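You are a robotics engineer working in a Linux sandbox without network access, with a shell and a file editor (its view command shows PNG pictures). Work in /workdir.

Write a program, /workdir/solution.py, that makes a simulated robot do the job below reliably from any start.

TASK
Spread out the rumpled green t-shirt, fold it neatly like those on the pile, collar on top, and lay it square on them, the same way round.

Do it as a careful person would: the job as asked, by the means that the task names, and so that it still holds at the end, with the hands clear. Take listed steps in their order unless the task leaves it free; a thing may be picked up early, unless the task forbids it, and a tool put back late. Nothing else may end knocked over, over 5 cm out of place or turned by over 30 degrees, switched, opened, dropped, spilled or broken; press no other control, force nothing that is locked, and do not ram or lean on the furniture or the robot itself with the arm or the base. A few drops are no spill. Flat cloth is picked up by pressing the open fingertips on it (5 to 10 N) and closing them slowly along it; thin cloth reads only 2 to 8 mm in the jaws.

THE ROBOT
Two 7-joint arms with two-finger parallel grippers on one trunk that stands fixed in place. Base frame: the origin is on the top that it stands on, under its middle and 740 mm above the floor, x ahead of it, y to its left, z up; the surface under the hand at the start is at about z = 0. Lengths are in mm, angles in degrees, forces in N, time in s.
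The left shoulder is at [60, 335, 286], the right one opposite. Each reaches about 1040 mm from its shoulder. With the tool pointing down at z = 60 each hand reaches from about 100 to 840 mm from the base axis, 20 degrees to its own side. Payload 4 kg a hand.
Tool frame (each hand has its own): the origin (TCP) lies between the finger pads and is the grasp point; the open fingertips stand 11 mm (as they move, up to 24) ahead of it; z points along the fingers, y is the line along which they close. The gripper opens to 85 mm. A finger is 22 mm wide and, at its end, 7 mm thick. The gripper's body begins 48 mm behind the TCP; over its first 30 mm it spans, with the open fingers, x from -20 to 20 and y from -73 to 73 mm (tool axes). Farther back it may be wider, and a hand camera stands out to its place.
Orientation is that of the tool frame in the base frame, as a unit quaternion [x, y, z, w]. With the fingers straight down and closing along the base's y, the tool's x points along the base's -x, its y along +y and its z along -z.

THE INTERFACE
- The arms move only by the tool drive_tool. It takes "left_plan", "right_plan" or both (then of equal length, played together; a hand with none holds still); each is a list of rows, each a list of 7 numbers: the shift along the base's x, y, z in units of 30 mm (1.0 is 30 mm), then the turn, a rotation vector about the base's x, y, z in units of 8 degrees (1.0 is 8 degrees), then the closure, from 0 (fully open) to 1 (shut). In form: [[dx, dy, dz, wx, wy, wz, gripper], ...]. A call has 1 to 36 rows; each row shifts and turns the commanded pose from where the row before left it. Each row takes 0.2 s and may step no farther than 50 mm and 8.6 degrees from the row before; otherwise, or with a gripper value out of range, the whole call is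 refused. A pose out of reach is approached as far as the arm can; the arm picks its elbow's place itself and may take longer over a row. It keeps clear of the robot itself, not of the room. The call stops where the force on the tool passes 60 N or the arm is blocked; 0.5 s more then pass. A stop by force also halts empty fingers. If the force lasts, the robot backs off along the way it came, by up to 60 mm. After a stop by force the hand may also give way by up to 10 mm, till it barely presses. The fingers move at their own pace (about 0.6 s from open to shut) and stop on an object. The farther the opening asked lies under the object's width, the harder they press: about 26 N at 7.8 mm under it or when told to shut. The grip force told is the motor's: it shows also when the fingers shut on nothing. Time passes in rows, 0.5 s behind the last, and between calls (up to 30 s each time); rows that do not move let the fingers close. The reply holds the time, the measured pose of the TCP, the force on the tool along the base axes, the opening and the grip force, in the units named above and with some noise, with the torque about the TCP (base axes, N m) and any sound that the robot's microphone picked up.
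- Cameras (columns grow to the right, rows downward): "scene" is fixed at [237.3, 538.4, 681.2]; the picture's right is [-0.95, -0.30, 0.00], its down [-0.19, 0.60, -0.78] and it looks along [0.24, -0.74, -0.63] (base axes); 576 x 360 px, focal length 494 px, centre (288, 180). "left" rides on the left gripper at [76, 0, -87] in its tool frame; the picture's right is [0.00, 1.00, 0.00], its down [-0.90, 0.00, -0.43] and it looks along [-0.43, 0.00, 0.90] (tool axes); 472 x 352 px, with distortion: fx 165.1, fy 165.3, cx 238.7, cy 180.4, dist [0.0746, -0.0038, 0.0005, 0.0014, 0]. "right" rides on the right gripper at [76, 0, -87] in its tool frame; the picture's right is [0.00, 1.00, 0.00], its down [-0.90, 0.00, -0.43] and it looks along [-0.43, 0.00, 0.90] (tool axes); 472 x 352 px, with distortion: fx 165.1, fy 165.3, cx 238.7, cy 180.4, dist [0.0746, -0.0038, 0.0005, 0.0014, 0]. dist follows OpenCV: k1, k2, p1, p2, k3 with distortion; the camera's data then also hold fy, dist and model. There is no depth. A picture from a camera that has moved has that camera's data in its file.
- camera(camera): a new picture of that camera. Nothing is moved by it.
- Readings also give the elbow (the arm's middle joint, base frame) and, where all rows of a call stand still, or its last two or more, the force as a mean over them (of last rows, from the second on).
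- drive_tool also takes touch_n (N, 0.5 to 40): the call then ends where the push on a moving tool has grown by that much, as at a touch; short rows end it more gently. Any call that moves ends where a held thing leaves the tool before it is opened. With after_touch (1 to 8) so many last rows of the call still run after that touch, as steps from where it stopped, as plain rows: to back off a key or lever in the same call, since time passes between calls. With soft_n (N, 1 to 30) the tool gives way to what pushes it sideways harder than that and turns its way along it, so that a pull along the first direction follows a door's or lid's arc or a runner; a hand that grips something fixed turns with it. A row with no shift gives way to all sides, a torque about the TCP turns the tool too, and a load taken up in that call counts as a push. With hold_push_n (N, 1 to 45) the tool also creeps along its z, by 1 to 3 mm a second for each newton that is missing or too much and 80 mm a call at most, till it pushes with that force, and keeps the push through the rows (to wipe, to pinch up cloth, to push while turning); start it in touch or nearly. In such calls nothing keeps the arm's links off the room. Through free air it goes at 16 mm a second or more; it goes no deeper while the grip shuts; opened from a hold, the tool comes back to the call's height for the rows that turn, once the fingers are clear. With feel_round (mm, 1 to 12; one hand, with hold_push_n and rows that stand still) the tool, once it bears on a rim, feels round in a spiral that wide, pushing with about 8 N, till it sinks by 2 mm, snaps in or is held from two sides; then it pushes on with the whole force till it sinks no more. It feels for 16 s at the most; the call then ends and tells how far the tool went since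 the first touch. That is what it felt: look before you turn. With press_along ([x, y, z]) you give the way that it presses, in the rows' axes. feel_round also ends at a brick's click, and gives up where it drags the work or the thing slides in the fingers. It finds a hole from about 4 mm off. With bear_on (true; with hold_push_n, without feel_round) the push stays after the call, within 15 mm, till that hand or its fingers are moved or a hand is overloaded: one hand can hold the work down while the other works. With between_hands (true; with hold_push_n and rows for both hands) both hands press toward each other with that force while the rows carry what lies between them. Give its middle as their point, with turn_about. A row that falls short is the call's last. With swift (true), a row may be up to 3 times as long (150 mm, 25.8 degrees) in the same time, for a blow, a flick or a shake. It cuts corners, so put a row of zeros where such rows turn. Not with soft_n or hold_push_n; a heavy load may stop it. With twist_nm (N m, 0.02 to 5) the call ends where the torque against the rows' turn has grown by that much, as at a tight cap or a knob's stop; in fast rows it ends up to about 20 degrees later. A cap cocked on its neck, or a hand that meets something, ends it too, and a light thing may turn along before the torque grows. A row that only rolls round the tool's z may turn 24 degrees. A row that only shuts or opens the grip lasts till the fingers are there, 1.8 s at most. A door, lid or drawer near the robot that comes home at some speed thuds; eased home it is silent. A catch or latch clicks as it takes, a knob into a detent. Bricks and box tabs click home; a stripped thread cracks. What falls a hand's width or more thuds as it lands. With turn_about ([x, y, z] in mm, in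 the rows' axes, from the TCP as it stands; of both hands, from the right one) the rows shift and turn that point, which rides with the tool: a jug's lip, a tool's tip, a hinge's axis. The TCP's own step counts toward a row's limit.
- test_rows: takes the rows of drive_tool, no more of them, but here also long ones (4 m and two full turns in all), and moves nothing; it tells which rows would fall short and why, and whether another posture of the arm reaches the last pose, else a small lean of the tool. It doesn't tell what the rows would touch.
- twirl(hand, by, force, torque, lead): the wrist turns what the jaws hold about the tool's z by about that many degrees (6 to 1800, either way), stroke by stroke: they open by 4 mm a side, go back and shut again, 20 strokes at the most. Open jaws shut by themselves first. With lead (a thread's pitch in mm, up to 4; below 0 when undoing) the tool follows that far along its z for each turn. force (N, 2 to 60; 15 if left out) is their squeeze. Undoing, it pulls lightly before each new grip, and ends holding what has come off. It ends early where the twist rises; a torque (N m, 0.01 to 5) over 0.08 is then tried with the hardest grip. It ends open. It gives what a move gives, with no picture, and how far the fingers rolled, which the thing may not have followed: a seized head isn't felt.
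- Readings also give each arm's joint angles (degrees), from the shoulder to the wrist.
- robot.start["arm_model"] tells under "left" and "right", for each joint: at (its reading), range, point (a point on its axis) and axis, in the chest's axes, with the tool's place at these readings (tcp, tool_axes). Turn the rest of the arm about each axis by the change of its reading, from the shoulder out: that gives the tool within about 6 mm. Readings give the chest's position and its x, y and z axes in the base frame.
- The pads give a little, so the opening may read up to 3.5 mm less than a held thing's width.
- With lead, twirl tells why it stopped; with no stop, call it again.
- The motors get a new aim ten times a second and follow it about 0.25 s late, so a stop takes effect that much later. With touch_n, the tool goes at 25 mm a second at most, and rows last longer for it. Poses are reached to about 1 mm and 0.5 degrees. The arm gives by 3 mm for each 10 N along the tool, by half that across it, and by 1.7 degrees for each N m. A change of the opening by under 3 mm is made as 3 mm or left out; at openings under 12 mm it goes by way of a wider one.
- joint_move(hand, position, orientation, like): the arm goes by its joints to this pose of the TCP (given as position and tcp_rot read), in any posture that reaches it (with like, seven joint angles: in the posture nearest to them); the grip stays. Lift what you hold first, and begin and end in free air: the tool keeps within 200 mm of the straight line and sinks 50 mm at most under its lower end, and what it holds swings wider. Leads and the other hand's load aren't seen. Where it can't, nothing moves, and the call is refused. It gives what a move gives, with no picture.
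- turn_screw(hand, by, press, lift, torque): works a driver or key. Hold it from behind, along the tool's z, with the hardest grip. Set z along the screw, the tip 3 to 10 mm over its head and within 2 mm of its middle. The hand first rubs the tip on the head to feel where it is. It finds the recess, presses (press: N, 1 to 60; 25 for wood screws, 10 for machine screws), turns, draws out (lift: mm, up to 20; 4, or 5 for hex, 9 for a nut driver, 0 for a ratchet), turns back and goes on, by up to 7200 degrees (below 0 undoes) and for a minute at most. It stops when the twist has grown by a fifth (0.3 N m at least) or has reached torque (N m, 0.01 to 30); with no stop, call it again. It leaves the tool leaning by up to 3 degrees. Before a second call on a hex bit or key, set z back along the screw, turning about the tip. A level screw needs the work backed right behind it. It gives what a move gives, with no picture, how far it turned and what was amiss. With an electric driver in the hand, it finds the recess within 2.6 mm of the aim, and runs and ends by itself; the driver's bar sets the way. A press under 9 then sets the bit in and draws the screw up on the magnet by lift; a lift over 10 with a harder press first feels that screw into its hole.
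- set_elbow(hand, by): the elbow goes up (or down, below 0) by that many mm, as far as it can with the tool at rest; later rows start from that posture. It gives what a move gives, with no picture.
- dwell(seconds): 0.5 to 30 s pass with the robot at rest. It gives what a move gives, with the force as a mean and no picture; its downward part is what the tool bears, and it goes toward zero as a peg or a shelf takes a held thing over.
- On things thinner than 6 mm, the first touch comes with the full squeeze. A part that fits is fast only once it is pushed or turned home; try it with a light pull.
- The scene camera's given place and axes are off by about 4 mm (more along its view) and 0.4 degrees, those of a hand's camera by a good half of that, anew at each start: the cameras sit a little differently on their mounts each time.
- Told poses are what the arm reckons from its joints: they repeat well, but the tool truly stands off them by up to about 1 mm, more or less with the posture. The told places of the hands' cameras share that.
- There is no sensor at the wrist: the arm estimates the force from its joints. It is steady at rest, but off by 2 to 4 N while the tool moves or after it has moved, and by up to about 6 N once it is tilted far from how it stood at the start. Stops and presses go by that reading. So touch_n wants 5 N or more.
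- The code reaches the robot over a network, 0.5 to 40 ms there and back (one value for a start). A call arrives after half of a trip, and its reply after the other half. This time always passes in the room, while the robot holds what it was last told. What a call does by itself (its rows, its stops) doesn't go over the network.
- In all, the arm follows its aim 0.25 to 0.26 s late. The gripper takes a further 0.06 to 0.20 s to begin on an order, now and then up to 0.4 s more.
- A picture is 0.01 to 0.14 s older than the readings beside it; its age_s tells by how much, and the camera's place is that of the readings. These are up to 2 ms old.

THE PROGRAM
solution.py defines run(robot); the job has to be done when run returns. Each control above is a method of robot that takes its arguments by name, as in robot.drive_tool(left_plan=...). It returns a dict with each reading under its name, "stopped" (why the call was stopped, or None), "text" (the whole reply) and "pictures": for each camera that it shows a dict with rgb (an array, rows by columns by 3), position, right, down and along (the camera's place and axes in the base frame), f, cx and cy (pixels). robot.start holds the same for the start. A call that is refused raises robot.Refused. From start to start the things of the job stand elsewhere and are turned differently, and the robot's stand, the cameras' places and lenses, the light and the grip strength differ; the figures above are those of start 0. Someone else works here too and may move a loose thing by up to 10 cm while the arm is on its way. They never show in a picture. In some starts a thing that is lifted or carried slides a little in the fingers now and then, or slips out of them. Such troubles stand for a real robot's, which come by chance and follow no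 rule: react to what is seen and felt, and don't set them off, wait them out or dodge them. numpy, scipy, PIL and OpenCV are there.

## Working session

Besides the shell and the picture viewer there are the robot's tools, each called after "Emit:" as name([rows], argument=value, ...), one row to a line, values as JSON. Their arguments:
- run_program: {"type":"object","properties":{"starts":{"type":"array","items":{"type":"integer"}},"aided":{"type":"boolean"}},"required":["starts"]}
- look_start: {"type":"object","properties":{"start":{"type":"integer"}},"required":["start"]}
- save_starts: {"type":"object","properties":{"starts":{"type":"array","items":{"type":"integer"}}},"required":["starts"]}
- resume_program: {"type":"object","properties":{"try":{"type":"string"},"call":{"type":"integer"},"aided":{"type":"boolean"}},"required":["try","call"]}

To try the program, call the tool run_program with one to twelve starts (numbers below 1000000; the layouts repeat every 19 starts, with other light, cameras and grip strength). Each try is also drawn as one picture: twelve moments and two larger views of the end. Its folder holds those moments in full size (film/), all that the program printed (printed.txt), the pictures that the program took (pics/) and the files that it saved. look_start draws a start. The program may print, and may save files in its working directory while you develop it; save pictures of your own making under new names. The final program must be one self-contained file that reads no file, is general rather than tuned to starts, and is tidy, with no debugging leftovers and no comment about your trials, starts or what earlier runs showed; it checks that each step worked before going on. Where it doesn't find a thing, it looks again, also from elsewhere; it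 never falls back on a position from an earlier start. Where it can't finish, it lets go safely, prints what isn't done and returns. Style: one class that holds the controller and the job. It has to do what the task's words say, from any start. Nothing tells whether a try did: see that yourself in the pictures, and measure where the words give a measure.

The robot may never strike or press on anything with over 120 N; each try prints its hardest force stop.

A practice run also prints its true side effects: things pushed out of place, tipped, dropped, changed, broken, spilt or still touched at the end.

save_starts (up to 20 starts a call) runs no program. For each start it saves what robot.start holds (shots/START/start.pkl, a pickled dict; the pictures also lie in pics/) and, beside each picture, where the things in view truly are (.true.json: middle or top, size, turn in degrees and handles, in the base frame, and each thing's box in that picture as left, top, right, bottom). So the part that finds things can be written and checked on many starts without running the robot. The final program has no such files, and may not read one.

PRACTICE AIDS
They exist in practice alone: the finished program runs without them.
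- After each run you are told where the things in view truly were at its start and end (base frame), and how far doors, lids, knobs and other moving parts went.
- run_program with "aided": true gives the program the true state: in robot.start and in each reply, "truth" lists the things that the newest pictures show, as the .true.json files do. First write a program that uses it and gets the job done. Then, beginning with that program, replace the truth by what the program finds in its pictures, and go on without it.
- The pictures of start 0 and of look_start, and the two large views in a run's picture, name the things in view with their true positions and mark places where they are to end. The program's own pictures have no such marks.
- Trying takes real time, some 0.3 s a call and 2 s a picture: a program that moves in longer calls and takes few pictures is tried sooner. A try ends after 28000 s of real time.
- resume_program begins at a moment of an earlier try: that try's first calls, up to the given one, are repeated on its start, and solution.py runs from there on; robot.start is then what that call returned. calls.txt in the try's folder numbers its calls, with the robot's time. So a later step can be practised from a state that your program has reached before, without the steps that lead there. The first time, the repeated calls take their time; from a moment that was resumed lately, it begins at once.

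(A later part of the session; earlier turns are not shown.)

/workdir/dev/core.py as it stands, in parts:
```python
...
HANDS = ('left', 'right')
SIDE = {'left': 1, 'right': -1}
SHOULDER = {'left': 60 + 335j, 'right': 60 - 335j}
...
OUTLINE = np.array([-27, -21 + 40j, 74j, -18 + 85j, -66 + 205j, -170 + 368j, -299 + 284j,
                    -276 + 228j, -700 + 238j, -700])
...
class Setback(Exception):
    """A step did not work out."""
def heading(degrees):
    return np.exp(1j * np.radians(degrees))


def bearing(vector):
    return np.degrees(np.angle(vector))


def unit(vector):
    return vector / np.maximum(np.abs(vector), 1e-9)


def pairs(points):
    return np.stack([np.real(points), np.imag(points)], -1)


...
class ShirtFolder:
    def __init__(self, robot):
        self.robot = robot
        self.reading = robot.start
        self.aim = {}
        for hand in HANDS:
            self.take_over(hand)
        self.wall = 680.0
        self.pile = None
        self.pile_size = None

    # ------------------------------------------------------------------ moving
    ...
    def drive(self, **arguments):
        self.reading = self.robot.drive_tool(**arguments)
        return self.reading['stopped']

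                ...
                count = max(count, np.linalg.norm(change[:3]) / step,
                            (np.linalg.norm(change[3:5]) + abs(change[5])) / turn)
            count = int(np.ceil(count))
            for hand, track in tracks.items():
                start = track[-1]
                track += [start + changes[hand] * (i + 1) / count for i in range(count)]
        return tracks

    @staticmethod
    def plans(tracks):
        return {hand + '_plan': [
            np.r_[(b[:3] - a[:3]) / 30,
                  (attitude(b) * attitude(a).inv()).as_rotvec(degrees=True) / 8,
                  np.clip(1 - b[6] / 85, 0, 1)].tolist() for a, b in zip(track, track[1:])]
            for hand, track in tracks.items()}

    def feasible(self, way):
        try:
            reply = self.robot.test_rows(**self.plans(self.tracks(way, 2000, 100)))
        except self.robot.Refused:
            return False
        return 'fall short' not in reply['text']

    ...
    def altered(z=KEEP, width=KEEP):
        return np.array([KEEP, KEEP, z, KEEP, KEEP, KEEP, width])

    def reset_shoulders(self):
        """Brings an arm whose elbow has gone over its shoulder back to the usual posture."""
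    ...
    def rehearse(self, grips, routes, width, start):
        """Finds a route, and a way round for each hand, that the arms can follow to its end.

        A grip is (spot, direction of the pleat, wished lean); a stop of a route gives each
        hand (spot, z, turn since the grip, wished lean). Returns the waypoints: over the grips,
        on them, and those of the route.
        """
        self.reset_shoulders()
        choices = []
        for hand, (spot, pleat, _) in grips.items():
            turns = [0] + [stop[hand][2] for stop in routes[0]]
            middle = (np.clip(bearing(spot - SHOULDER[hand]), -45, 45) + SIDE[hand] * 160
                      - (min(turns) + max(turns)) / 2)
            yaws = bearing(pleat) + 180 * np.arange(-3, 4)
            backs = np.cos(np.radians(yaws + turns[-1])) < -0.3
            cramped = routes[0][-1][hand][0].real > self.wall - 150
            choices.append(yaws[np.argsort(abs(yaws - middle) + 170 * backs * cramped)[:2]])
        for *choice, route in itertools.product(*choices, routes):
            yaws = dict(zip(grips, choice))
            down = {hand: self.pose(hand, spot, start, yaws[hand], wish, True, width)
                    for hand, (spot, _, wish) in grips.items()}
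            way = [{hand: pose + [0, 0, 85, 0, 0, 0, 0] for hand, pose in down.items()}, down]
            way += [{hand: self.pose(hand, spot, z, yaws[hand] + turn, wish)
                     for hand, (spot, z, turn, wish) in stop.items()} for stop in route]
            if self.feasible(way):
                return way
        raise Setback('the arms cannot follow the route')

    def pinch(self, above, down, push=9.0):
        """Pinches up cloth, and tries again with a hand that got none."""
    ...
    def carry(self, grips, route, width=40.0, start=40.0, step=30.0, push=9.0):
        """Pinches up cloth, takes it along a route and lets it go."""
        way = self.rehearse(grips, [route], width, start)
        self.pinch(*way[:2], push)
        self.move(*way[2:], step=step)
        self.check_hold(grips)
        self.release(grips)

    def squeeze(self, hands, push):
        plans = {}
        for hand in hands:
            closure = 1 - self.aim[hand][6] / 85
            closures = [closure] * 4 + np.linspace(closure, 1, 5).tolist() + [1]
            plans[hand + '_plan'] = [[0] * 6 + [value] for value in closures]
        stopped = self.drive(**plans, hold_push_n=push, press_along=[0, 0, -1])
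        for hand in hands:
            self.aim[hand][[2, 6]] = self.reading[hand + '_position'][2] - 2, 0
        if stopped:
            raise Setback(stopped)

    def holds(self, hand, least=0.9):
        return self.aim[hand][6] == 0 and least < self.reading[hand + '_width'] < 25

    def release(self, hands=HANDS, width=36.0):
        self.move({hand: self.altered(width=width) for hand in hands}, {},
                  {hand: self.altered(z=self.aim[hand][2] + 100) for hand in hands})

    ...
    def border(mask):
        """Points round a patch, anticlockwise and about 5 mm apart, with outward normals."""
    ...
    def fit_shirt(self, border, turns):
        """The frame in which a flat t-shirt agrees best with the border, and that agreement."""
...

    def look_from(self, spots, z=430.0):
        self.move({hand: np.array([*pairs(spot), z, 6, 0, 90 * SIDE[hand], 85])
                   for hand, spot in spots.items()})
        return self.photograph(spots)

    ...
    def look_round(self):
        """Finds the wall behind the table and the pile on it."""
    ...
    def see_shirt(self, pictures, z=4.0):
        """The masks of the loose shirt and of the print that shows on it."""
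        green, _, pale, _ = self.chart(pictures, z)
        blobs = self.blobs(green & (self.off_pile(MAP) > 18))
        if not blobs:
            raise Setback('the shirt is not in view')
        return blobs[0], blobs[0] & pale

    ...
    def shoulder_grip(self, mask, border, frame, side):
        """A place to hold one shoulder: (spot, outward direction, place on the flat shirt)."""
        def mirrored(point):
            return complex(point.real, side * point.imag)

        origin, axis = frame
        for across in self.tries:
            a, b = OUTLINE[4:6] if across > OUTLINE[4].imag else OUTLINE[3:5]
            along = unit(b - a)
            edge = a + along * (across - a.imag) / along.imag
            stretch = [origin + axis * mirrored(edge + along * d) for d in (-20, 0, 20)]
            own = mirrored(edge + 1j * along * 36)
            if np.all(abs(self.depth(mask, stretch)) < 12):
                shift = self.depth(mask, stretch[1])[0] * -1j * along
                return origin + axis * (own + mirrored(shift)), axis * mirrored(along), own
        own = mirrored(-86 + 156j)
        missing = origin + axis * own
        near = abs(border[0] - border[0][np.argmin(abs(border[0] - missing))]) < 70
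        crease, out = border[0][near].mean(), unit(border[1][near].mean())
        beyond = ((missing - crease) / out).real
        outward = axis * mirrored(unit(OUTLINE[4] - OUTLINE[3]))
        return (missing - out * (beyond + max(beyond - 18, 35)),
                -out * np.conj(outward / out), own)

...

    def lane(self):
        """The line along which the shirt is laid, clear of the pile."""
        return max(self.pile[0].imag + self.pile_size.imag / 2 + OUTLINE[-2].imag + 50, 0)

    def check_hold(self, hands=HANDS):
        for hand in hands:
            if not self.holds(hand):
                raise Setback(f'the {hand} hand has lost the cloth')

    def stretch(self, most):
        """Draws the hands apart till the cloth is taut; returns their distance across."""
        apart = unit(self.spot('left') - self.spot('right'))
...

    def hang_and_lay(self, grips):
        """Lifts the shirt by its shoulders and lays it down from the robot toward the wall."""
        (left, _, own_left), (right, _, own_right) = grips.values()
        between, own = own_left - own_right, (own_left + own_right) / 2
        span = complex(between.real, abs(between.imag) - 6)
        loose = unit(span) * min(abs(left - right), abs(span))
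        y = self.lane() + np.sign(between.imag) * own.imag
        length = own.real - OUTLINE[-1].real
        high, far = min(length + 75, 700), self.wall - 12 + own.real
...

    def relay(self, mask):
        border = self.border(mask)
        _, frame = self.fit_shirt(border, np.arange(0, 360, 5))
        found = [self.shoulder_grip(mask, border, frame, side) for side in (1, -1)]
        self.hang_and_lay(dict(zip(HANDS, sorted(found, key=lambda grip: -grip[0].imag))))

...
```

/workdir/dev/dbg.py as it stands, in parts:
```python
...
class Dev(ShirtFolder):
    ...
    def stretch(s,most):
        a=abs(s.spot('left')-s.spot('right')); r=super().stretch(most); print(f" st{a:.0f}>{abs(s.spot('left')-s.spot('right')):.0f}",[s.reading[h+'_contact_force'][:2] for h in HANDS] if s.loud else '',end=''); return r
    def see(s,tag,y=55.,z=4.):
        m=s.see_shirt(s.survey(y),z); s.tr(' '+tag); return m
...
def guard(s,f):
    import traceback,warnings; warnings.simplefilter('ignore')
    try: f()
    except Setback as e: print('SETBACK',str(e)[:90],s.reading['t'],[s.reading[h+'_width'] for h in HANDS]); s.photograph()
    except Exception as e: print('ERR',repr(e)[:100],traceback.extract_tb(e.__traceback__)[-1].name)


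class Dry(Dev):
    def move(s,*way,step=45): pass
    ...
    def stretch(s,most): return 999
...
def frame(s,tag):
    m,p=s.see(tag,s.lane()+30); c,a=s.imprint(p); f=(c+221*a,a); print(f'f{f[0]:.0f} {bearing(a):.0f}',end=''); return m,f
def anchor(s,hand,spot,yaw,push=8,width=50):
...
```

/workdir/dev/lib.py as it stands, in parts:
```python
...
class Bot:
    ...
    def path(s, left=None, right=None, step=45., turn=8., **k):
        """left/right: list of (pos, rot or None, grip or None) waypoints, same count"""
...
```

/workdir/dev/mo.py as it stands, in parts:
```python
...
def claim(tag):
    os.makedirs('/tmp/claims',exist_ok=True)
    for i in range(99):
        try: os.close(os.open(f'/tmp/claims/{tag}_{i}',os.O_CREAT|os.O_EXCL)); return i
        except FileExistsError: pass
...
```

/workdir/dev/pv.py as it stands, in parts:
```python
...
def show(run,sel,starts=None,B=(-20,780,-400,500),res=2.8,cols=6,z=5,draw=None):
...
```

View /workdir/dev/a.png

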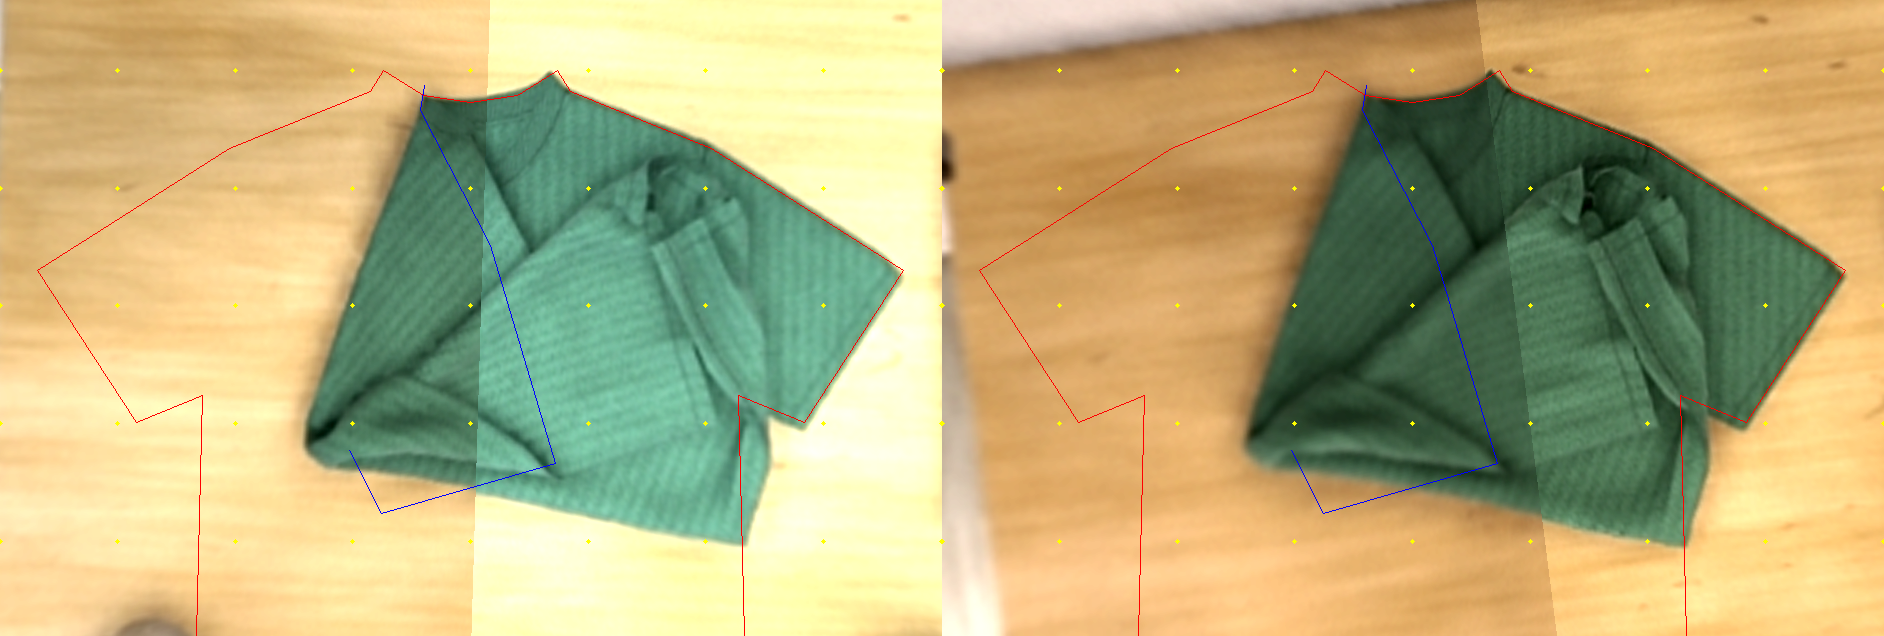

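```bash
cd /workdir/dev; for s in 0 1 2 3 4 5 6 7 9 12 16 18; do echo -n "s$s: "; head -c 40 /workdir/runs/021_start$s/printed.txt | tr '\n' ' '; echo; done; python -c "
from pv import *
show('021',[2],B=(-30,780,-390,410),res=2.5,cols=6)
"
```

```text
s0: v 7  p 3.1 3.1 st141>259 lay t41 o0.66 z
s1: v 5  p 3.6 0.8 p 3.6 st286>429 lay t54 o
s2: v 3  p 4.5 3.2 st291>431 lay t45 o0.8 z3
s3: v 1  p 3.5 1.9 st138>261 lay t43 o0.63 z
s4: v 10  RS8 p 3.7 2.3 st142>262 lay t54 o0
s5: v 6  p 3.2 2.0 st139>262 lay t42 o0.59 z
s6: v 8  p 3.2 3.2 st134>263 lay t45 o0.66 z
s7: v 4  p 3.5 6.8[] SETBACK stopped in row 
s9: v 2  RS8 p 2.3 2.3 st138>262 lay t53 o0.
s12: v 9  p 4.1 2.9 st284>431 lay t44 o0.81 z
s16: v 11  p 3.6 2.0 st287>432 lay t43 o0.74 
s18: v 0  p 3.1 2.4 st142>264 lay t42 o0.58 z
```

View /workdir/dev/a.png

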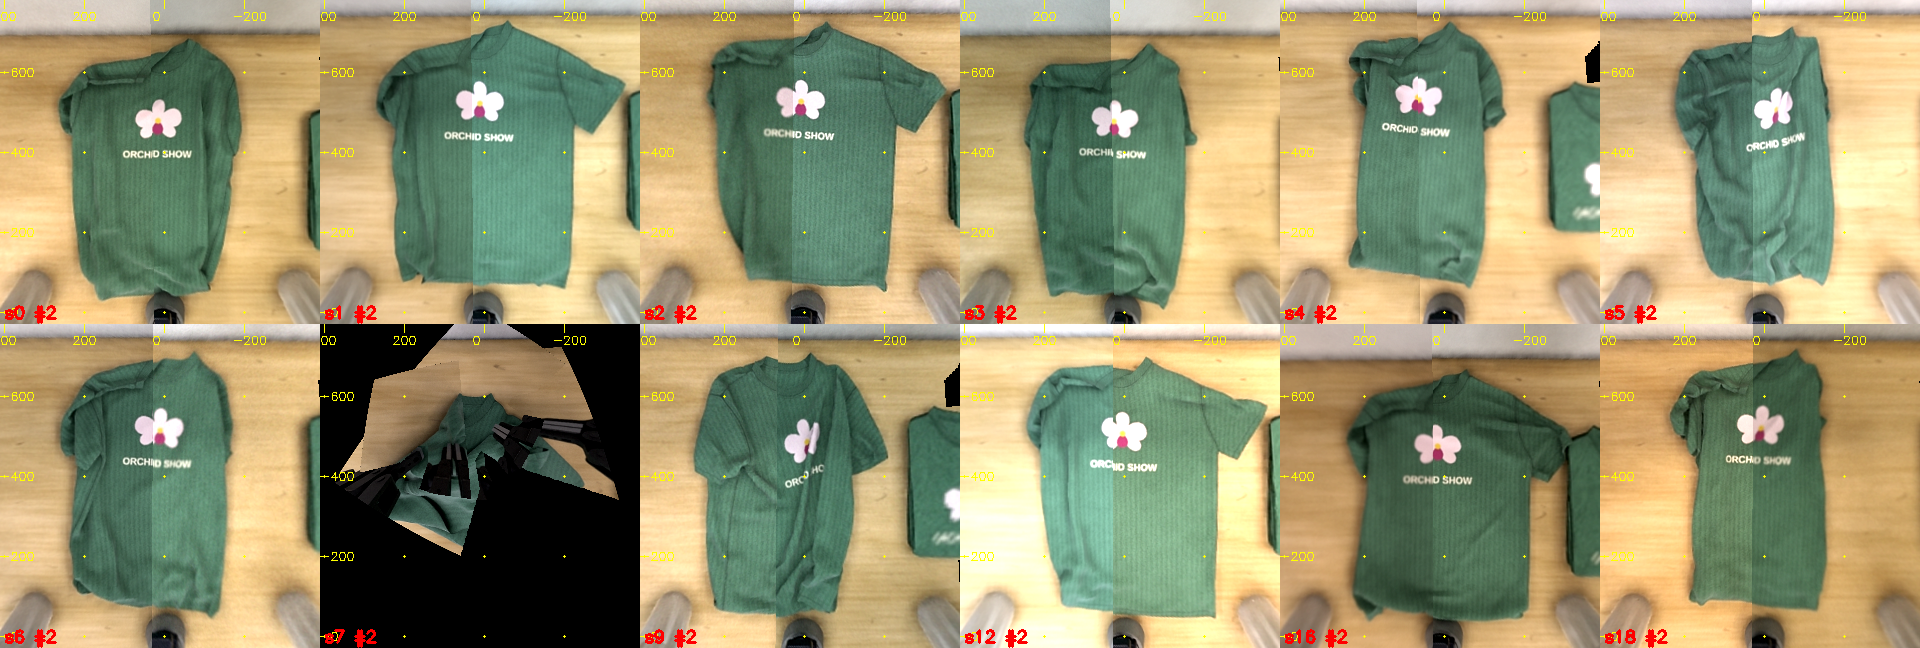

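```bash
cd /workdir/dev; cp core.py core_Q1.py; python - <<'E'
s=open('core.py').read()
a=s.index("    def lane(self):"); b=s.index("    def check_hold")
s=s[:a]+'''    def lane(self):
        """The frame in which the spread shirt is clear of the wall, the pile and the arms."""
        edge = self.pile[0].imag + self.pile_size.imag / 2
        for axis in heading(np.arange(0, 20)):
            origin = complex(self.wall - 12 - 74 * axis.imag,
                             max(edge + 35 - (axis * OUTLINE[5].conj()).imag, 0))
            if (origin + axis * OUTLINE[-2]).imag < SHOULDER['left'].imag - 55:
                break
        return origin, axis

'''+s[b:]
a=s.index("    def hang_and_lay"); b=s.index("    def relay")
s=s[:a]+'''    taut = 1.04

    def hang_and_lay(self, grips):
        """Lifts the shirt by its shoulders and lays it down from the robot toward the wall."""
        origin, axis = self.lane()
        (left, _, own_left), (right, _, own_right) = grips.values()
        between, own = own_left - own_right, (own_left + own_right) / 2
        span = complex(between.real, abs(between.imag) * self.taut)
        loose = unit(span) * min(abs(left - right), abs(span) - 30)
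        goal = origin + axis * complex(own.real, np.sign(between.imag) * own.imag)
        high = min(own.real - OUTLINE[-1].real + 75, 700)
        turns = {hand: bearing(1j * axis * SIDE[hand] / grips[hand][1]) for hand in HANDS}

        def abreast(x, z, span=span, upright=1.0, twist=1.0, out=6):
            middle = goal + axis * (x - goal.real) / axis.real
            return {hand: (middle + side * axis * (span - span.real * upright) / 2,
                           z + side * span.real * upright / 2,
                           turns[hand] - side * twist * self.twist[hand], 1j * side * out)
                    for hand, side in SIDE.items()}

        def route(near, out):
            run = goal.real - near
            stops = [{hand: (spot, 90, 0, 18 * outward + 12j * SIDE[hand])
                      for hand, (spot, outward, _) in grips.items()},
                     abreast(470, 290, loose, twist=0, out=30), abreast(430, high, out=out),
                     abreast(near, high, out=out), abreast(near, 30 + run, out=out)]
            return stops + [
                abreast(near + run * part, 38 + run * rest, span, *rest_of)
                for part, rest, *rest_of in ((0.33, 0.65, 1, 1, 0.8 * out), (0.68, 0.3, 0.7, 1, 25),
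                                             (1, 0, 0, 0.5, 10))]

        way = self.rehearse({hand: (spot, outward, 18 * outward)
                             for hand, (spot, outward, _) in grips.items()},
                            [route(80, 65), route(80, 75), route(80, 45), route(115, 70),
                             route(150, 60)], 40, 40)
        self.pinch(*way[:2], 8)
        self.move(*way[2:4])
        self.check_hold()
        if self.stretch((span.imag - loose.imag) / 2) < 0.9 * span.imag:
            raise Setback('a hand has caught more than the shoulder')
        self.move(*way[4:6], {}, {}, {}, step=40)
        self.check_hold()
        self.move(*way[6:], step=40)
        self.check_hold()
        self.release()

'''+s[b:]
a=s.index("        own = mirrored(-86 + 156j)"); b=s.index("    twist = ")
s=s[:a]+'''        own = mirrored(self.flap_own)
        spot, outward = self.folded_over(border, frame, own, mirrored(unit(OUTLINE[4] - OUTLINE[3])))
        return spot, outward, own

    flap_own = -86 + 156j

    def crease(self, border, frame, side):
        """The line, (point, direction), along which one shoulder is folded over the chest."""
        own = (border[0] - frame[0]) / frame[1]
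        on = (side * (border[1] / frame[1]).imag > 0.6) & (own.real < -45) & (own.real > -230)
        on &= side * own.imag > 0
        if on.sum() < 10:
            raise Setback('the fold at the shoulder does not show')
        dx, dy, x, y = cv2.fitLine(pairs(border[0][on]).astype(np.float32), cv2.DIST_HUBER, 0,
                                   0.01, 0.01).ravel()
        return complex(x, y), complex(dx, dy)

    def folded_over(self, border, frame, own, direction):
        """Where a place on the flat shirt, and a direction there, lie on the folded flap."""
        point, along = self.crease(border, frame, np.sign(own.imag))
        flat = (frame[0] + frame[1] * own - point) / along
        across = -np.sign(flat.imag) * max(abs(flat.imag) - self.roll, 35)
        return point + along * complex(flat.real, across), along ** 2 * np.conj(frame[1] * direction)

    roll = 18

'''+s[b:]
s=s.replace('''        stopped = self.drive(**plans, hold_push_n=push, press_along=[0, 0, -1])
        for hand in hands:
            self.aim[hand][[2, 6]] = self.reading[hand + '_position'][2] - 2, 0
        if stopped:
            raise Setback(stopped)
''','''        stopped = self.drive(**plans, hold_push_n=push, press_along=[0, 0, -1])
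        for hand in hands:
            self.aim[hand][[2, 6]] = self.reading[hand + '_position'][2] - 2, 0
        if stopped and 'left the tool' in stopped:
            self.move({hand: self.altered(width=0) for hand in hands}, {})
        elif stopped:
            raise Setback(stopped)
''')
open('core.py','w').write(s)
s=open('dbg.py').read()
s=s.replace("s.see(tag,s.lane()+30)","s.see(tag,s.lane()[0].imag+10)")
open('dbg.py','w').write(s)
E
grep -h "SETBACK" /workdir/runs/021_start7/printed.txt | head -3; grep -n "def claim" -A14 mo.py
cat > /workdir/solution.py <<'E'
import sys; sys.path.insert(0,'/workdir/dev')
from dbg import *
def run(robot):
    DRY=True
    v=claim('h'+str(DRY)); s=(Dry if DRY else Dev)(robot); print('v',v,end=' ')
    if DRY:
        r=Dev(robot); m=r.see_shirt(r.look_round())[0]; s.__dict__.update(r.__dict__)
    else: m=s.see_shirt(s.look_round())[0]
    def fit(m):
        b=s.border(m); return b,s.fit_shirt(b,np.arange(0,360,5))[1]
    def A():
        s.twist={'left':[-45,-90,-90,-130,-45,0][v],'right':0}; s.taut=[1.04,1.04,1.07,1.04,1.07,1.07][v]
        s.flap_own=[-86+156j,-86+156j,-72+165j,-86+156j,-72+165j,-72+165j][v]
        s.relay(m)
        if not DRY: s.see('lay',s.lane()[0].imag)
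    def B():
        k=v-6; b,f=fit(m); P=lambda z:f[0]+f[1]*z
        g=P([-175-105j,-150-130j,-200-120j][k%3]); T=[70+170j,70-170j][k//3]; h='right' if T.imag>0 else 'left'
        s.carry({h:(g,1j,0)},[{h:(g-20,130,0,0)},{h:((g+T)/2-30,340,0,0)},{h:(T+30,200,0,10)},{h:(T,80,0,20)}],40,60,40)
        mm=m
        if not DRY: mm=s.see('B0')[0]
        b,f=fit(mm); own=-182+322j; p,d=s.crease(b,f,1); spot,_=s.folded_over(b,f,own,1j); goal=f[0]+f[1]*own; out=unit(goal-spot); R=abs(goal-spot)/2
        if not DRY:
            Tt=[t for t in s.lasttruth if t['name']=='green t-shirt'][0]; print('tip err',np.round(complex(*Tt['own_corners'][3][:2])-s.folded_over(b,f,OUTLINE[5],1j)[0]),end='')
        ln=[55,35][k%2]
        s.carry({'left':(spot,1j*out,0)},[{'left':(spot+out*25,85,0,0)},{'left':((spot+goal)/2,R*.8+20,0,ln*.5*out)},{'left':(goal-out*25,95,0,ln*out)},{'left':(goal+out*12,50,0,ln*out)}],40,45,35)
        s.twist={'left':0,'right':0}; s.taut=[1.03,1.07][k//3]
        if DRY:
            s.hang_and_lay({h:(f[0]+f[1]*complex(-150,sd*281),f[1]*complex(-.54,sd*.84),complex(-150,sd*281)) for h,sd in SIDE.items()})
        else:
            s.relay(s.see('B1',100)[0]); s.see('lay',s.lane()[0].imag)
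    guard(s,A if v<6 else B)
E
```

```text
SETBACK stopped in row 4 (right hand): the held thing left the tool; the commanded pose is now the 20.6 [3.3, 0.0]
8:def claim(tag):
9-    os.makedirs('/tmp/claims',exist_ok=True)
10-    for i in range(99):
11-        try: os.close(os.open(f'/tmp/claims/{tag}_{i}',os.O_CREAT|os.O_EXCL)); return i
12-        except FileExistsError: pass
13-class Mo:
14-    def __init__(s,robot,wall=695.):
15-        s.r=robot; s.last=robot.start; s.n=0; s.wall=wall; s.log=[]; s.q={}; s.t0=time.time()
16-        for h in HANDS:
17-            s.q[h]=np.array([0,0,0,0,0,0,robot.start[h+'_width'] if robot.start[h+'_width']>10 else 0.]); s.q[h][5]=0; s.sync(h,True)
18-    def sync(s,h,first=False):
19-        R=Rot.from_quat(s.last[h+'_tcp_rot']); up=-R.apply([0,0,1]); t=np.degrees(np.arccos(np.clip(up[2],-1,1)))
20-        lean=t*up[:2]/max(np.linalg.norm(up[:2]),1e-9); yaw=az(-(attitude(lean,0)*DOWN.inv()).inv().apply(R.apply([1,0,0]))[:2])
21-        ref=s.q[h][5]
22-        if first: ref=az(np.array(s.last[h+'_position'][:2])-[60,335*SIDE[h]])+SIDE[h]*(165-s.last[h+'_joint angles'][6])
```

Emit:
run_program(starts=[0,1,2,3,4,5,6,7,9,12,16,18], aided=true)

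```text
start 0: the program ran to its end; ended at 6 s after 7 calls; force stops 0; side effects: none; picture: runs/026_start0/film.png
truly, at the start (base frame, mm): green t-shirt middle [368.0, 57.0, 9.0], its own corners (two of the hem, then the upper outer ends) [[257.0, -39.0, 10.0], [419.0, -54.0, 38.0], [339.0, -225.0, 1.0], [268.0, 67.0, 7.0]], the middle of its top edge [598.0, 60.0, 2.0], 39% lying open; folded green t-shirt middle [345.0, -491.0, 29.0], turned -89.0 degrees; folded green t-shirt middle [363.0, -498.0, 9.0], turned -91.0 degrees
truly, at the end (base frame, mm): green t-shirt middle [368.0, 57.0, 9.0], its own corners (two of the hem, then the upper outer ends) [[257.0, -39.0, 10.0], [419.0, -54.0, 38.0], [339.0, -225.0, 1.0], [268.0, 67.0, 7.0]], the middle of its top edge [598.0, 60.0, 2.0], 39% lying open
v 5 ok [184, -144];

start 1: the program ran to its end; ended at 6 s after 10 calls; force stops 0; side effects: none; picture: runs/026_start1/film.png
truly, at the start (base frame, mm): green t-shirt middle [357.0, -19.0, 9.0], its own corners (two of the hem, then the upper outer ends) [[294.0, -151.0, 10.0], [449.0, -99.0, 38.0], [445.0, -288.0, 1.0], [262.0, -50.0, 7.0]], the middle of its top edge [566.0, 78.0, 2.0], 39% lying open; folded green t-shirt middle [395.0, -491.0, 29.0], turned -89.0 degrees; folded green t-shirt middle [413.0, -498.0, 9.0], turned -91.0 degrees
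truly, at the end (base frame, mm): green t-shirt middle [357.0, -19.0, 9.0], its own corners (two of the hem, then the upper outer ends) [[294.0, -151.0, 10.0], [449.0, -99.0, 38.0], [445.0, -288.0, 1.0], [262.0, -50.0, 7.0]], the middle of its top edge [566.0, 78.0, 2.0], 39% lying open
v 10 BAD l-5 other arm[442,-65,145,0,0,90] BAD l-5 other arm[442,-65,145,0,0,270] SETBACK the arms cannot follow the route 5.2 [85.2, 85.2]

start 2: the program ran to its end; ended at 8 s after 17 calls; force stops 0; side effects: none; picture: runs/026_start2/film.png
truly, at the start (base frame, mm): green t-shirt middle [388.0, 4.0, 9.0], its own corners (two of the hem, then the upper outer ends) [[342.0, -135.0, 10.0], [489.0, -65.0, 38.0], [507.0, -253.0, 1.0], [298.0, -38.0, 7.0]], the middle of its top edge [585.0, 124.0, 2.0], 39% lying open; folded green t-shirt middle [395.0, -491.0, 29.0], turned -89.0 degrees; folded green t-shirt middle [413.0, -498.0, 9.0], turned -91.0 degrees
truly, at the end (base frame, mm): green t-shirt middle [388.0, 4.0, 9.0], its own corners (two of the hem, then the upper outer ends) [[342.0, -135.0, 10.0], [489.0, -65.0, 38.0], [507.0, -253.0, 1.0], [298.0, -38.0, 7.0]], the middle of its top edge [585.0, 124.0, 2.0], 39% lying open
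v 1 BAD l-7joint 6, 7 [467,129,312,0,29,-89] BAD l-7joint 6, 7 [467,129,312,0,29,-89] BAD l-7joint 6, 7 [467,129,312,0,29,-89] BAD l-7joint 6, 7 [467,129,312,0,29,-89] BAD l-7joint 6, 7 [467,129,312,0,29,-89] BAD l-7joint 6, 7 [467,129,312,0,29,-89] BAD l-7joint 6, 7 [467,129,312,0,29,-89] BAD l-7joint 6, 7 [467,129,312,0,29,-89] BAD l-7joint 6, 7 [467,129,312,0,29,-89] BAD l-7joint 6, 7 [467,129,312,0,29,-89] ok [215, -114];

start 3: the program ran to its end; ended at 6 s after 9 calls; force stops 0; side effects: none; picture: runs/026_start3/film.png
truly, at the start (base frame, mm): green t-shirt middle [306.0, -22.0, 9.0], its own corners (two of the hem, then the upper outer ends) [[229.0, -146.0, 10.0], [388.0, -112.0, 38.0], [363.0, -299.0, 1.0], [209.0, -42.0, 7.0]], the middle of its top edge [525.0, 50.0, 2.0], 39% lying open; folded green t-shirt middle [345.0, -541.0, 29.0], turned -89.0 degrees; folded green t-shirt middle [363.0, -548.0, 9.0], turned -91.0 degrees
truly, at the end (base frame, mm): green t-shirt middle [306.0, -22.0, 9.0], its own corners (two of the hem, then the upper outer ends) [[229.0, -146.0, 10.0], [388.0, -112.0, 38.0], [363.0, -299.0, 1.0], [209.0, -42.0, 7.0]], the middle of its top edge [525.0, 50.0, 2.0], 39% lying open
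v 7 ok [-90]; ok [154]; ok [117, -128];

start 4: the program ran to its end; ended at 6 s after 10 calls; force stops 0; side effects: none; picture: runs/026_start4/film.png
truly, at the start (base frame, mm): green t-shirt middle [353.0, 100.0, 9.0], its own corners (two of the hem, then the upper outer ends) [[284.0, -29.0, 10.0], [441.0, 16.0, 38.0], [427.0, -173.0, 1.0], [257.0, 73.0, 7.0]], the middle of its top edge [567.0, 186.0, 2.0], 39% lying open; folded green t-shirt middle [395.0, -391.0, 29.0], turned -89.0 degrees; folded green t-shirt middle [413.0, -398.0, 9.0], turned -91.0 degrees
truly, at the end (base frame, mm): green t-shirt middle [353.0, 100.0, 9.0], its own corners (two of the hem, then the upper outer ends) [[284.0, -29.0, 10.0], [441.0, 16.0, 38.0], [427.0, -173.0, 1.0], [257.0, 73.0, 7.0]], the middle of its top edge [567.0, 186.0, 2.0], 39% lying open
v 6 BAD r-1 other arm[100,170,200,10,0,-90] ok [-270]; ok [158]; ok [120, -124];

start 5: the program ran to its end; ended at 7 s after 9 calls; force stops 0; side effects: none; picture: runs/026_start5/film.png
truly, at the start (base frame, mm): green t-shirt middle [390.0, -33.0, 9.0], its own corners (two of the hem, then the upper outer ends) [[303.0, -150.0, 10.0], [465.0, -130.0, 38.0], [423.0, -314.0, 1.0], [291.0, -45.0, 7.0]], the middle of its top edge [615.0, 19.0, 2.0], 39% lying open; folded green t-shirt middle [395.0, -541.0, 29.0], turned -89.0 degrees; folded green t-shirt middle [413.0, -548.0, 9.0], turned -91.0 degrees
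truly, at the end (base frame, mm): green t-shirt middle [390.0, -33.0, 9.0], its own corners (two of the hem, then the upper outer ends) [[303.0, -150.0, 10.0], [465.0, -130.0, 38.0], [423.0, -314.0, 1.0], [291.0, -45.0, 7.0]], the middle of its top edge [615.0, 19.0, 2.0], 39% lying open
v 8 ok [-90]; ok [149]; ok [112, -132];

start 6: the program ran to its end; ended at 8 s after 17 calls; force stops 0; side effects: none; picture: runs/026_start6/film.png
truly, at the start (base frame, mm): green t-shirt middle [377.0, 4.0, 9.0], its own corners (two of the hem, then the upper outer ends) [[340.0, -137.0, 10.0], [483.0, -58.0, 38.0], [513.0, -244.0, 1.0], [290.0, -44.0, 7.0]], the middle of its top edge [566.0, 137.0, 2.0], 39% lying open
truly, at the end (base frame, mm): green t-shirt middle [377.0, 4.0, 9.0], its own corners (two of the hem, then the upper outer ends) [[340.0, -137.0, 10.0], [483.0, -58.0, 38.0], [513.0, -244.0, 1.0], [290.0, -44.0, 7.0]], the middle of its top edge [566.0, 137.0, 2.0], 39% lying open
v 0 BAD l-6joint 6, 7 [467,122,311,0,29,-89] BAD l-6joint 6, 7 [467,122,311,0,29,-89] BAD l-6joint 6, 7 [467,122,311,0,29,-89] BAD l-6joint 6, 7 [467,122,311,0,29,-89] BAD l-6joint 6, 7 [467,122,311,0,29,-89] BAD l-6joint 6, 7 [467,122,311,0,29,-89] BAD l-6joint 6, 7 [467,122,311,0,29,-89] BAD l-6joint 6, 7 [467,122,311,0,29,-89] BAD l-6joint 6, 7 [467,122,311,0,29,-89] BAD l-6joint 6, 7 [467,122,311,0,29,-89] ok [219, -111];

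start 7: the program ran to its end; ended at 6 s after 17 calls; force stops 0; side effects: none; picture: runs/026_start7/film.png
truly, at the start (base frame, mm): green t-shirt middle [379.0, 38.0, 9.0], its own corners (two of the hem, then the upper outer ends) [[282.0, -72.0, 10.0], [445.0, -65.0, 38.0], [388.0, -245.0, 1.0], [279.0, 34.0, 7.0]], the middle of its top edge [607.0, 72.0, 2.0], 39% lying open; folded green t-shirt middle [395.0, -491.0, 29.0], turned -89.0 degrees; folded green t-shirt middle [413.0, -498.0, 9.0], turned -91.0 degrees
truly, at the end (base frame, mm): green t-shirt middle [379.0, 38.0, 9.0], its own corners (two of the hem, then the upper outer ends) [[282.0, -72.0, 10.0], [445.0, -65.0, 38.0], [388.0, -245.0, 1.0], [279.0, 34.0, 7.0]], the middle of its top edge [607.0, 72.0, 2.0], 39% lying open
v 3 BAD l-7joint 6, 7 [467,132,312,0,29,-89] BAD l-7joint 6, 7 [467,132,312,0,29,-89] BAD l-7joint 6, 7 [467,132,312,0,29,-89] BAD l-7joint 6, 7 [467,132,312,0,29,-89] BAD l-7joint 6, 7 [467,132,312,0,29,-89] BAD l-7joint 6, 7 [467,132,312,0,29,-89] BAD l-7joint 6, 7 [467,132,312,0,29,-89] BAD l-7joint 6, 7 [467,132,312,0,29,-89] BAD l-7joint 6, 7 [467,132,312,0,29,-89] BAD l-7joint 6, 7 [467,132,312,0,29,-89] ok [192, -136];

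start 9: the program ran to its end; ended at 7 s after 17 calls; force stops 0; side effects: none; picture: runs/026_start9/film.png
truly, at the start (base frame, mm): green t-shirt middle [406.0, 117.0, 9.0], its own corners (two of the hem, then the upper outer ends) [[323.0, -4.0, 10.0], [484.0, 23.0, 38.0], [450.0, -163.0, 1.0], [307.0, 101.0, 7.0]], the middle of its top edge [628.0, 178.0, 2.0], 39% lying open; folded green t-shirt middle [395.0, -391.0, 29.0], turned -89.0 degrees
truly, at the end (base frame, mm): green t-shirt middle [406.0, 117.0, 9.0], its own corners (two of the hem, then the upper outer ends) [[323.0, -4.0, 10.0], [484.0, 23.0, 38.0], [450.0, -163.0, 1.0], [307.0, 101.0, 7.0]], the middle of its top edge [628.0, 178.0, 2.0], 39% lying open
v 4 BAD l0joint 6, 7 [612,344,38,0,9,-55] BAD l0joint 6, 7 [612,344,38,0,9,-55] BAD l0joint 6, 7 [612,344,38,0,9,-55] BAD l0joint 6, 7 [612,344,38,0,9,-55] BAD l0joint 6, 7 [612,344,38,0,9,-55] BAD l0joint 6, 7 [612,344,38,0,9,-55] BAD l0joint 6, 7 [612,344,38,0,9,-55] BAD l0joint 6, 7 [612,344,38,0,9,-55] BAD l0joint 6, 7 [612,344,38,0,9,-55] BAD l0joint 6, 7 [612,344,38,0,9,-55] ok [200, -131];

start 12: the program ran to its end; ended at 6 s after 10 calls; force stops 0; side effects: none; picture: runs/026_start12/film.png
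truly, at the start (base frame, mm): green t-shirt middle [434.0, 36.0, 9.0], its own corners (two of the hem, then the upper outer ends) [[335.0, -73.0, 10.0], [499.0, -68.0, 38.0], [440.0, -248.0, 1.0], [335.0, 33.0, 7.0]], the middle of its top edge [663.0, 67.0, 2.0], 39% lying open; folded green t-shirt middle [395.0, -491.0, 29.0], turned -89.0 degrees; folded green t-shirt middle [413.0, -498.0, 9.0], turned -91.0 degrees
truly, at the end (base frame, mm): green t-shirt middle [434.0, 36.0, 9.0], its own corners (two of the hem, then the upper outer ends) [[335.0, -73.0, 10.0], [499.0, -68.0, 38.0], [440.0, -248.0, 1.0], [335.0, 33.0, 7.0]], the middle of its top edge [663.0, 67.0, 2.0], 39% lying open
v 11 ok [90]; BAD l-1joint 6, 7 [580,387,95,15,29,-36] ok [143]; ok [106, -138];

start 16: the program ran to its end; ended at 7 s after 10 calls; force stops 0; side effects: none; picture: runs/026_start16/film.png
truly, at the start (base frame, mm): green t-shirt middle [395.0, 64.0, 9.0], its own corners (two of the hem, then the upper outer ends) [[312.0, -57.0, 10.0], [473.0, -30.0, 38.0], [439.0, -216.0, 1.0], [296.0, 48.0, 7.0]], the middle of its top edge [617.0, 126.0, 2.0], 39% lying open; folded green t-shirt middle [345.0, -441.0, 29.0], turned -89.0 degrees; folded green t-shirt middle [363.0, -448.0, 9.0], turned -91.0 degrees
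truly, at the end (base frame, mm): green t-shirt middle [395.0, 64.0, 9.0], its own corners (two of the hem, then the upper outer ends) [[312.0, -57.0, 10.0], [473.0, -30.0, 38.0], [439.0, -216.0, 1.0], [296.0, 48.0, 7.0]], the middle of its top edge [617.0, 126.0, 2.0], 39% lying open
v 2 BAD l-3joint 1, 3 [50,226,562,-53,6,7] BAD l-3joint 1, 3 [50,226,562,-53,6,7] BAD l-4joint 1, 3 [50,226,703,-61,27,7] ok [19, -130];

start 18: the program ran to its end; ended at 6 s after 10 calls; force stops 0; side effects: none; picture: runs/026_start18/film.png
truly, at the start (base frame, mm): green t-shirt middle [426.0, -6.0, 9.0], its own corners (two of the hem, then the upper outer ends) [[315.0, -102.0, 10.0], [477.0, -117.0, 38.0], [397.0, -288.0, 1.0], [326.0, 4.0, 7.0]], the middle of its top edge [656.0, -3.0, 2.0], 39% lying open; folded green t-shirt middle [395.0, -541.0, 29.0], turned -89.0 degrees; folded green t-shirt middle [413.0, -548.0, 9.0], turned -91.0 degrees
truly, at the end (base frame, mm): green t-shirt middle [426.0, -6.0, 9.0], its own corners (two of the hem, then the upper outer ends) [[315.0, -102.0, 10.0], [477.0, -117.0, 38.0], [397.0, -288.0, 1.0], [326.0, 4.0, 7.0]], the middle of its top edge [656.0, -3.0, 2.0], 39% lying open
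v 9 BAD l-5 other arm[468,-51,145,0,0,90] BAD l-2 other arm[239,-110,340,0,0,270] SETBACK the arms cannot follow the route 5.2 [85.3, 85.3]
```

```bash
cd /workdir/dev; python - <<'E'
s=open('core.py').read()
s=s.replace('''        self.reset_shoulders()
        choices = []
''','''        for hand in HANDS:
            if hand not in grips:
                self.move({hand: self.vantage(hand, complex(400, 480 * SIDE[hand]))})
        self.reset_shoulders()
        choices = []
''')
s=s.replace('''    def look_from(self, spots, z=430.0):
        self.move({hand: np.array([*pairs(spot), z, 6, 0, 90 * SIDE[hand], 85])
                   for hand, spot in spots.items()})
''','''    @staticmethod
    def vantage(hand, spot):
        return np.array([*pairs(spot), 430, 6, 0, 90 * SIDE[hand], 85])

    def look_from(self, spots):
        self.move({hand: self.vantage(hand, spot) for hand, spot in spots.items()})
''')
open('core.py','w').write(s)
E
sed -i 's/DRY=True/DRY=False/' /workdir/solution.py
```

```text
(no output)
```

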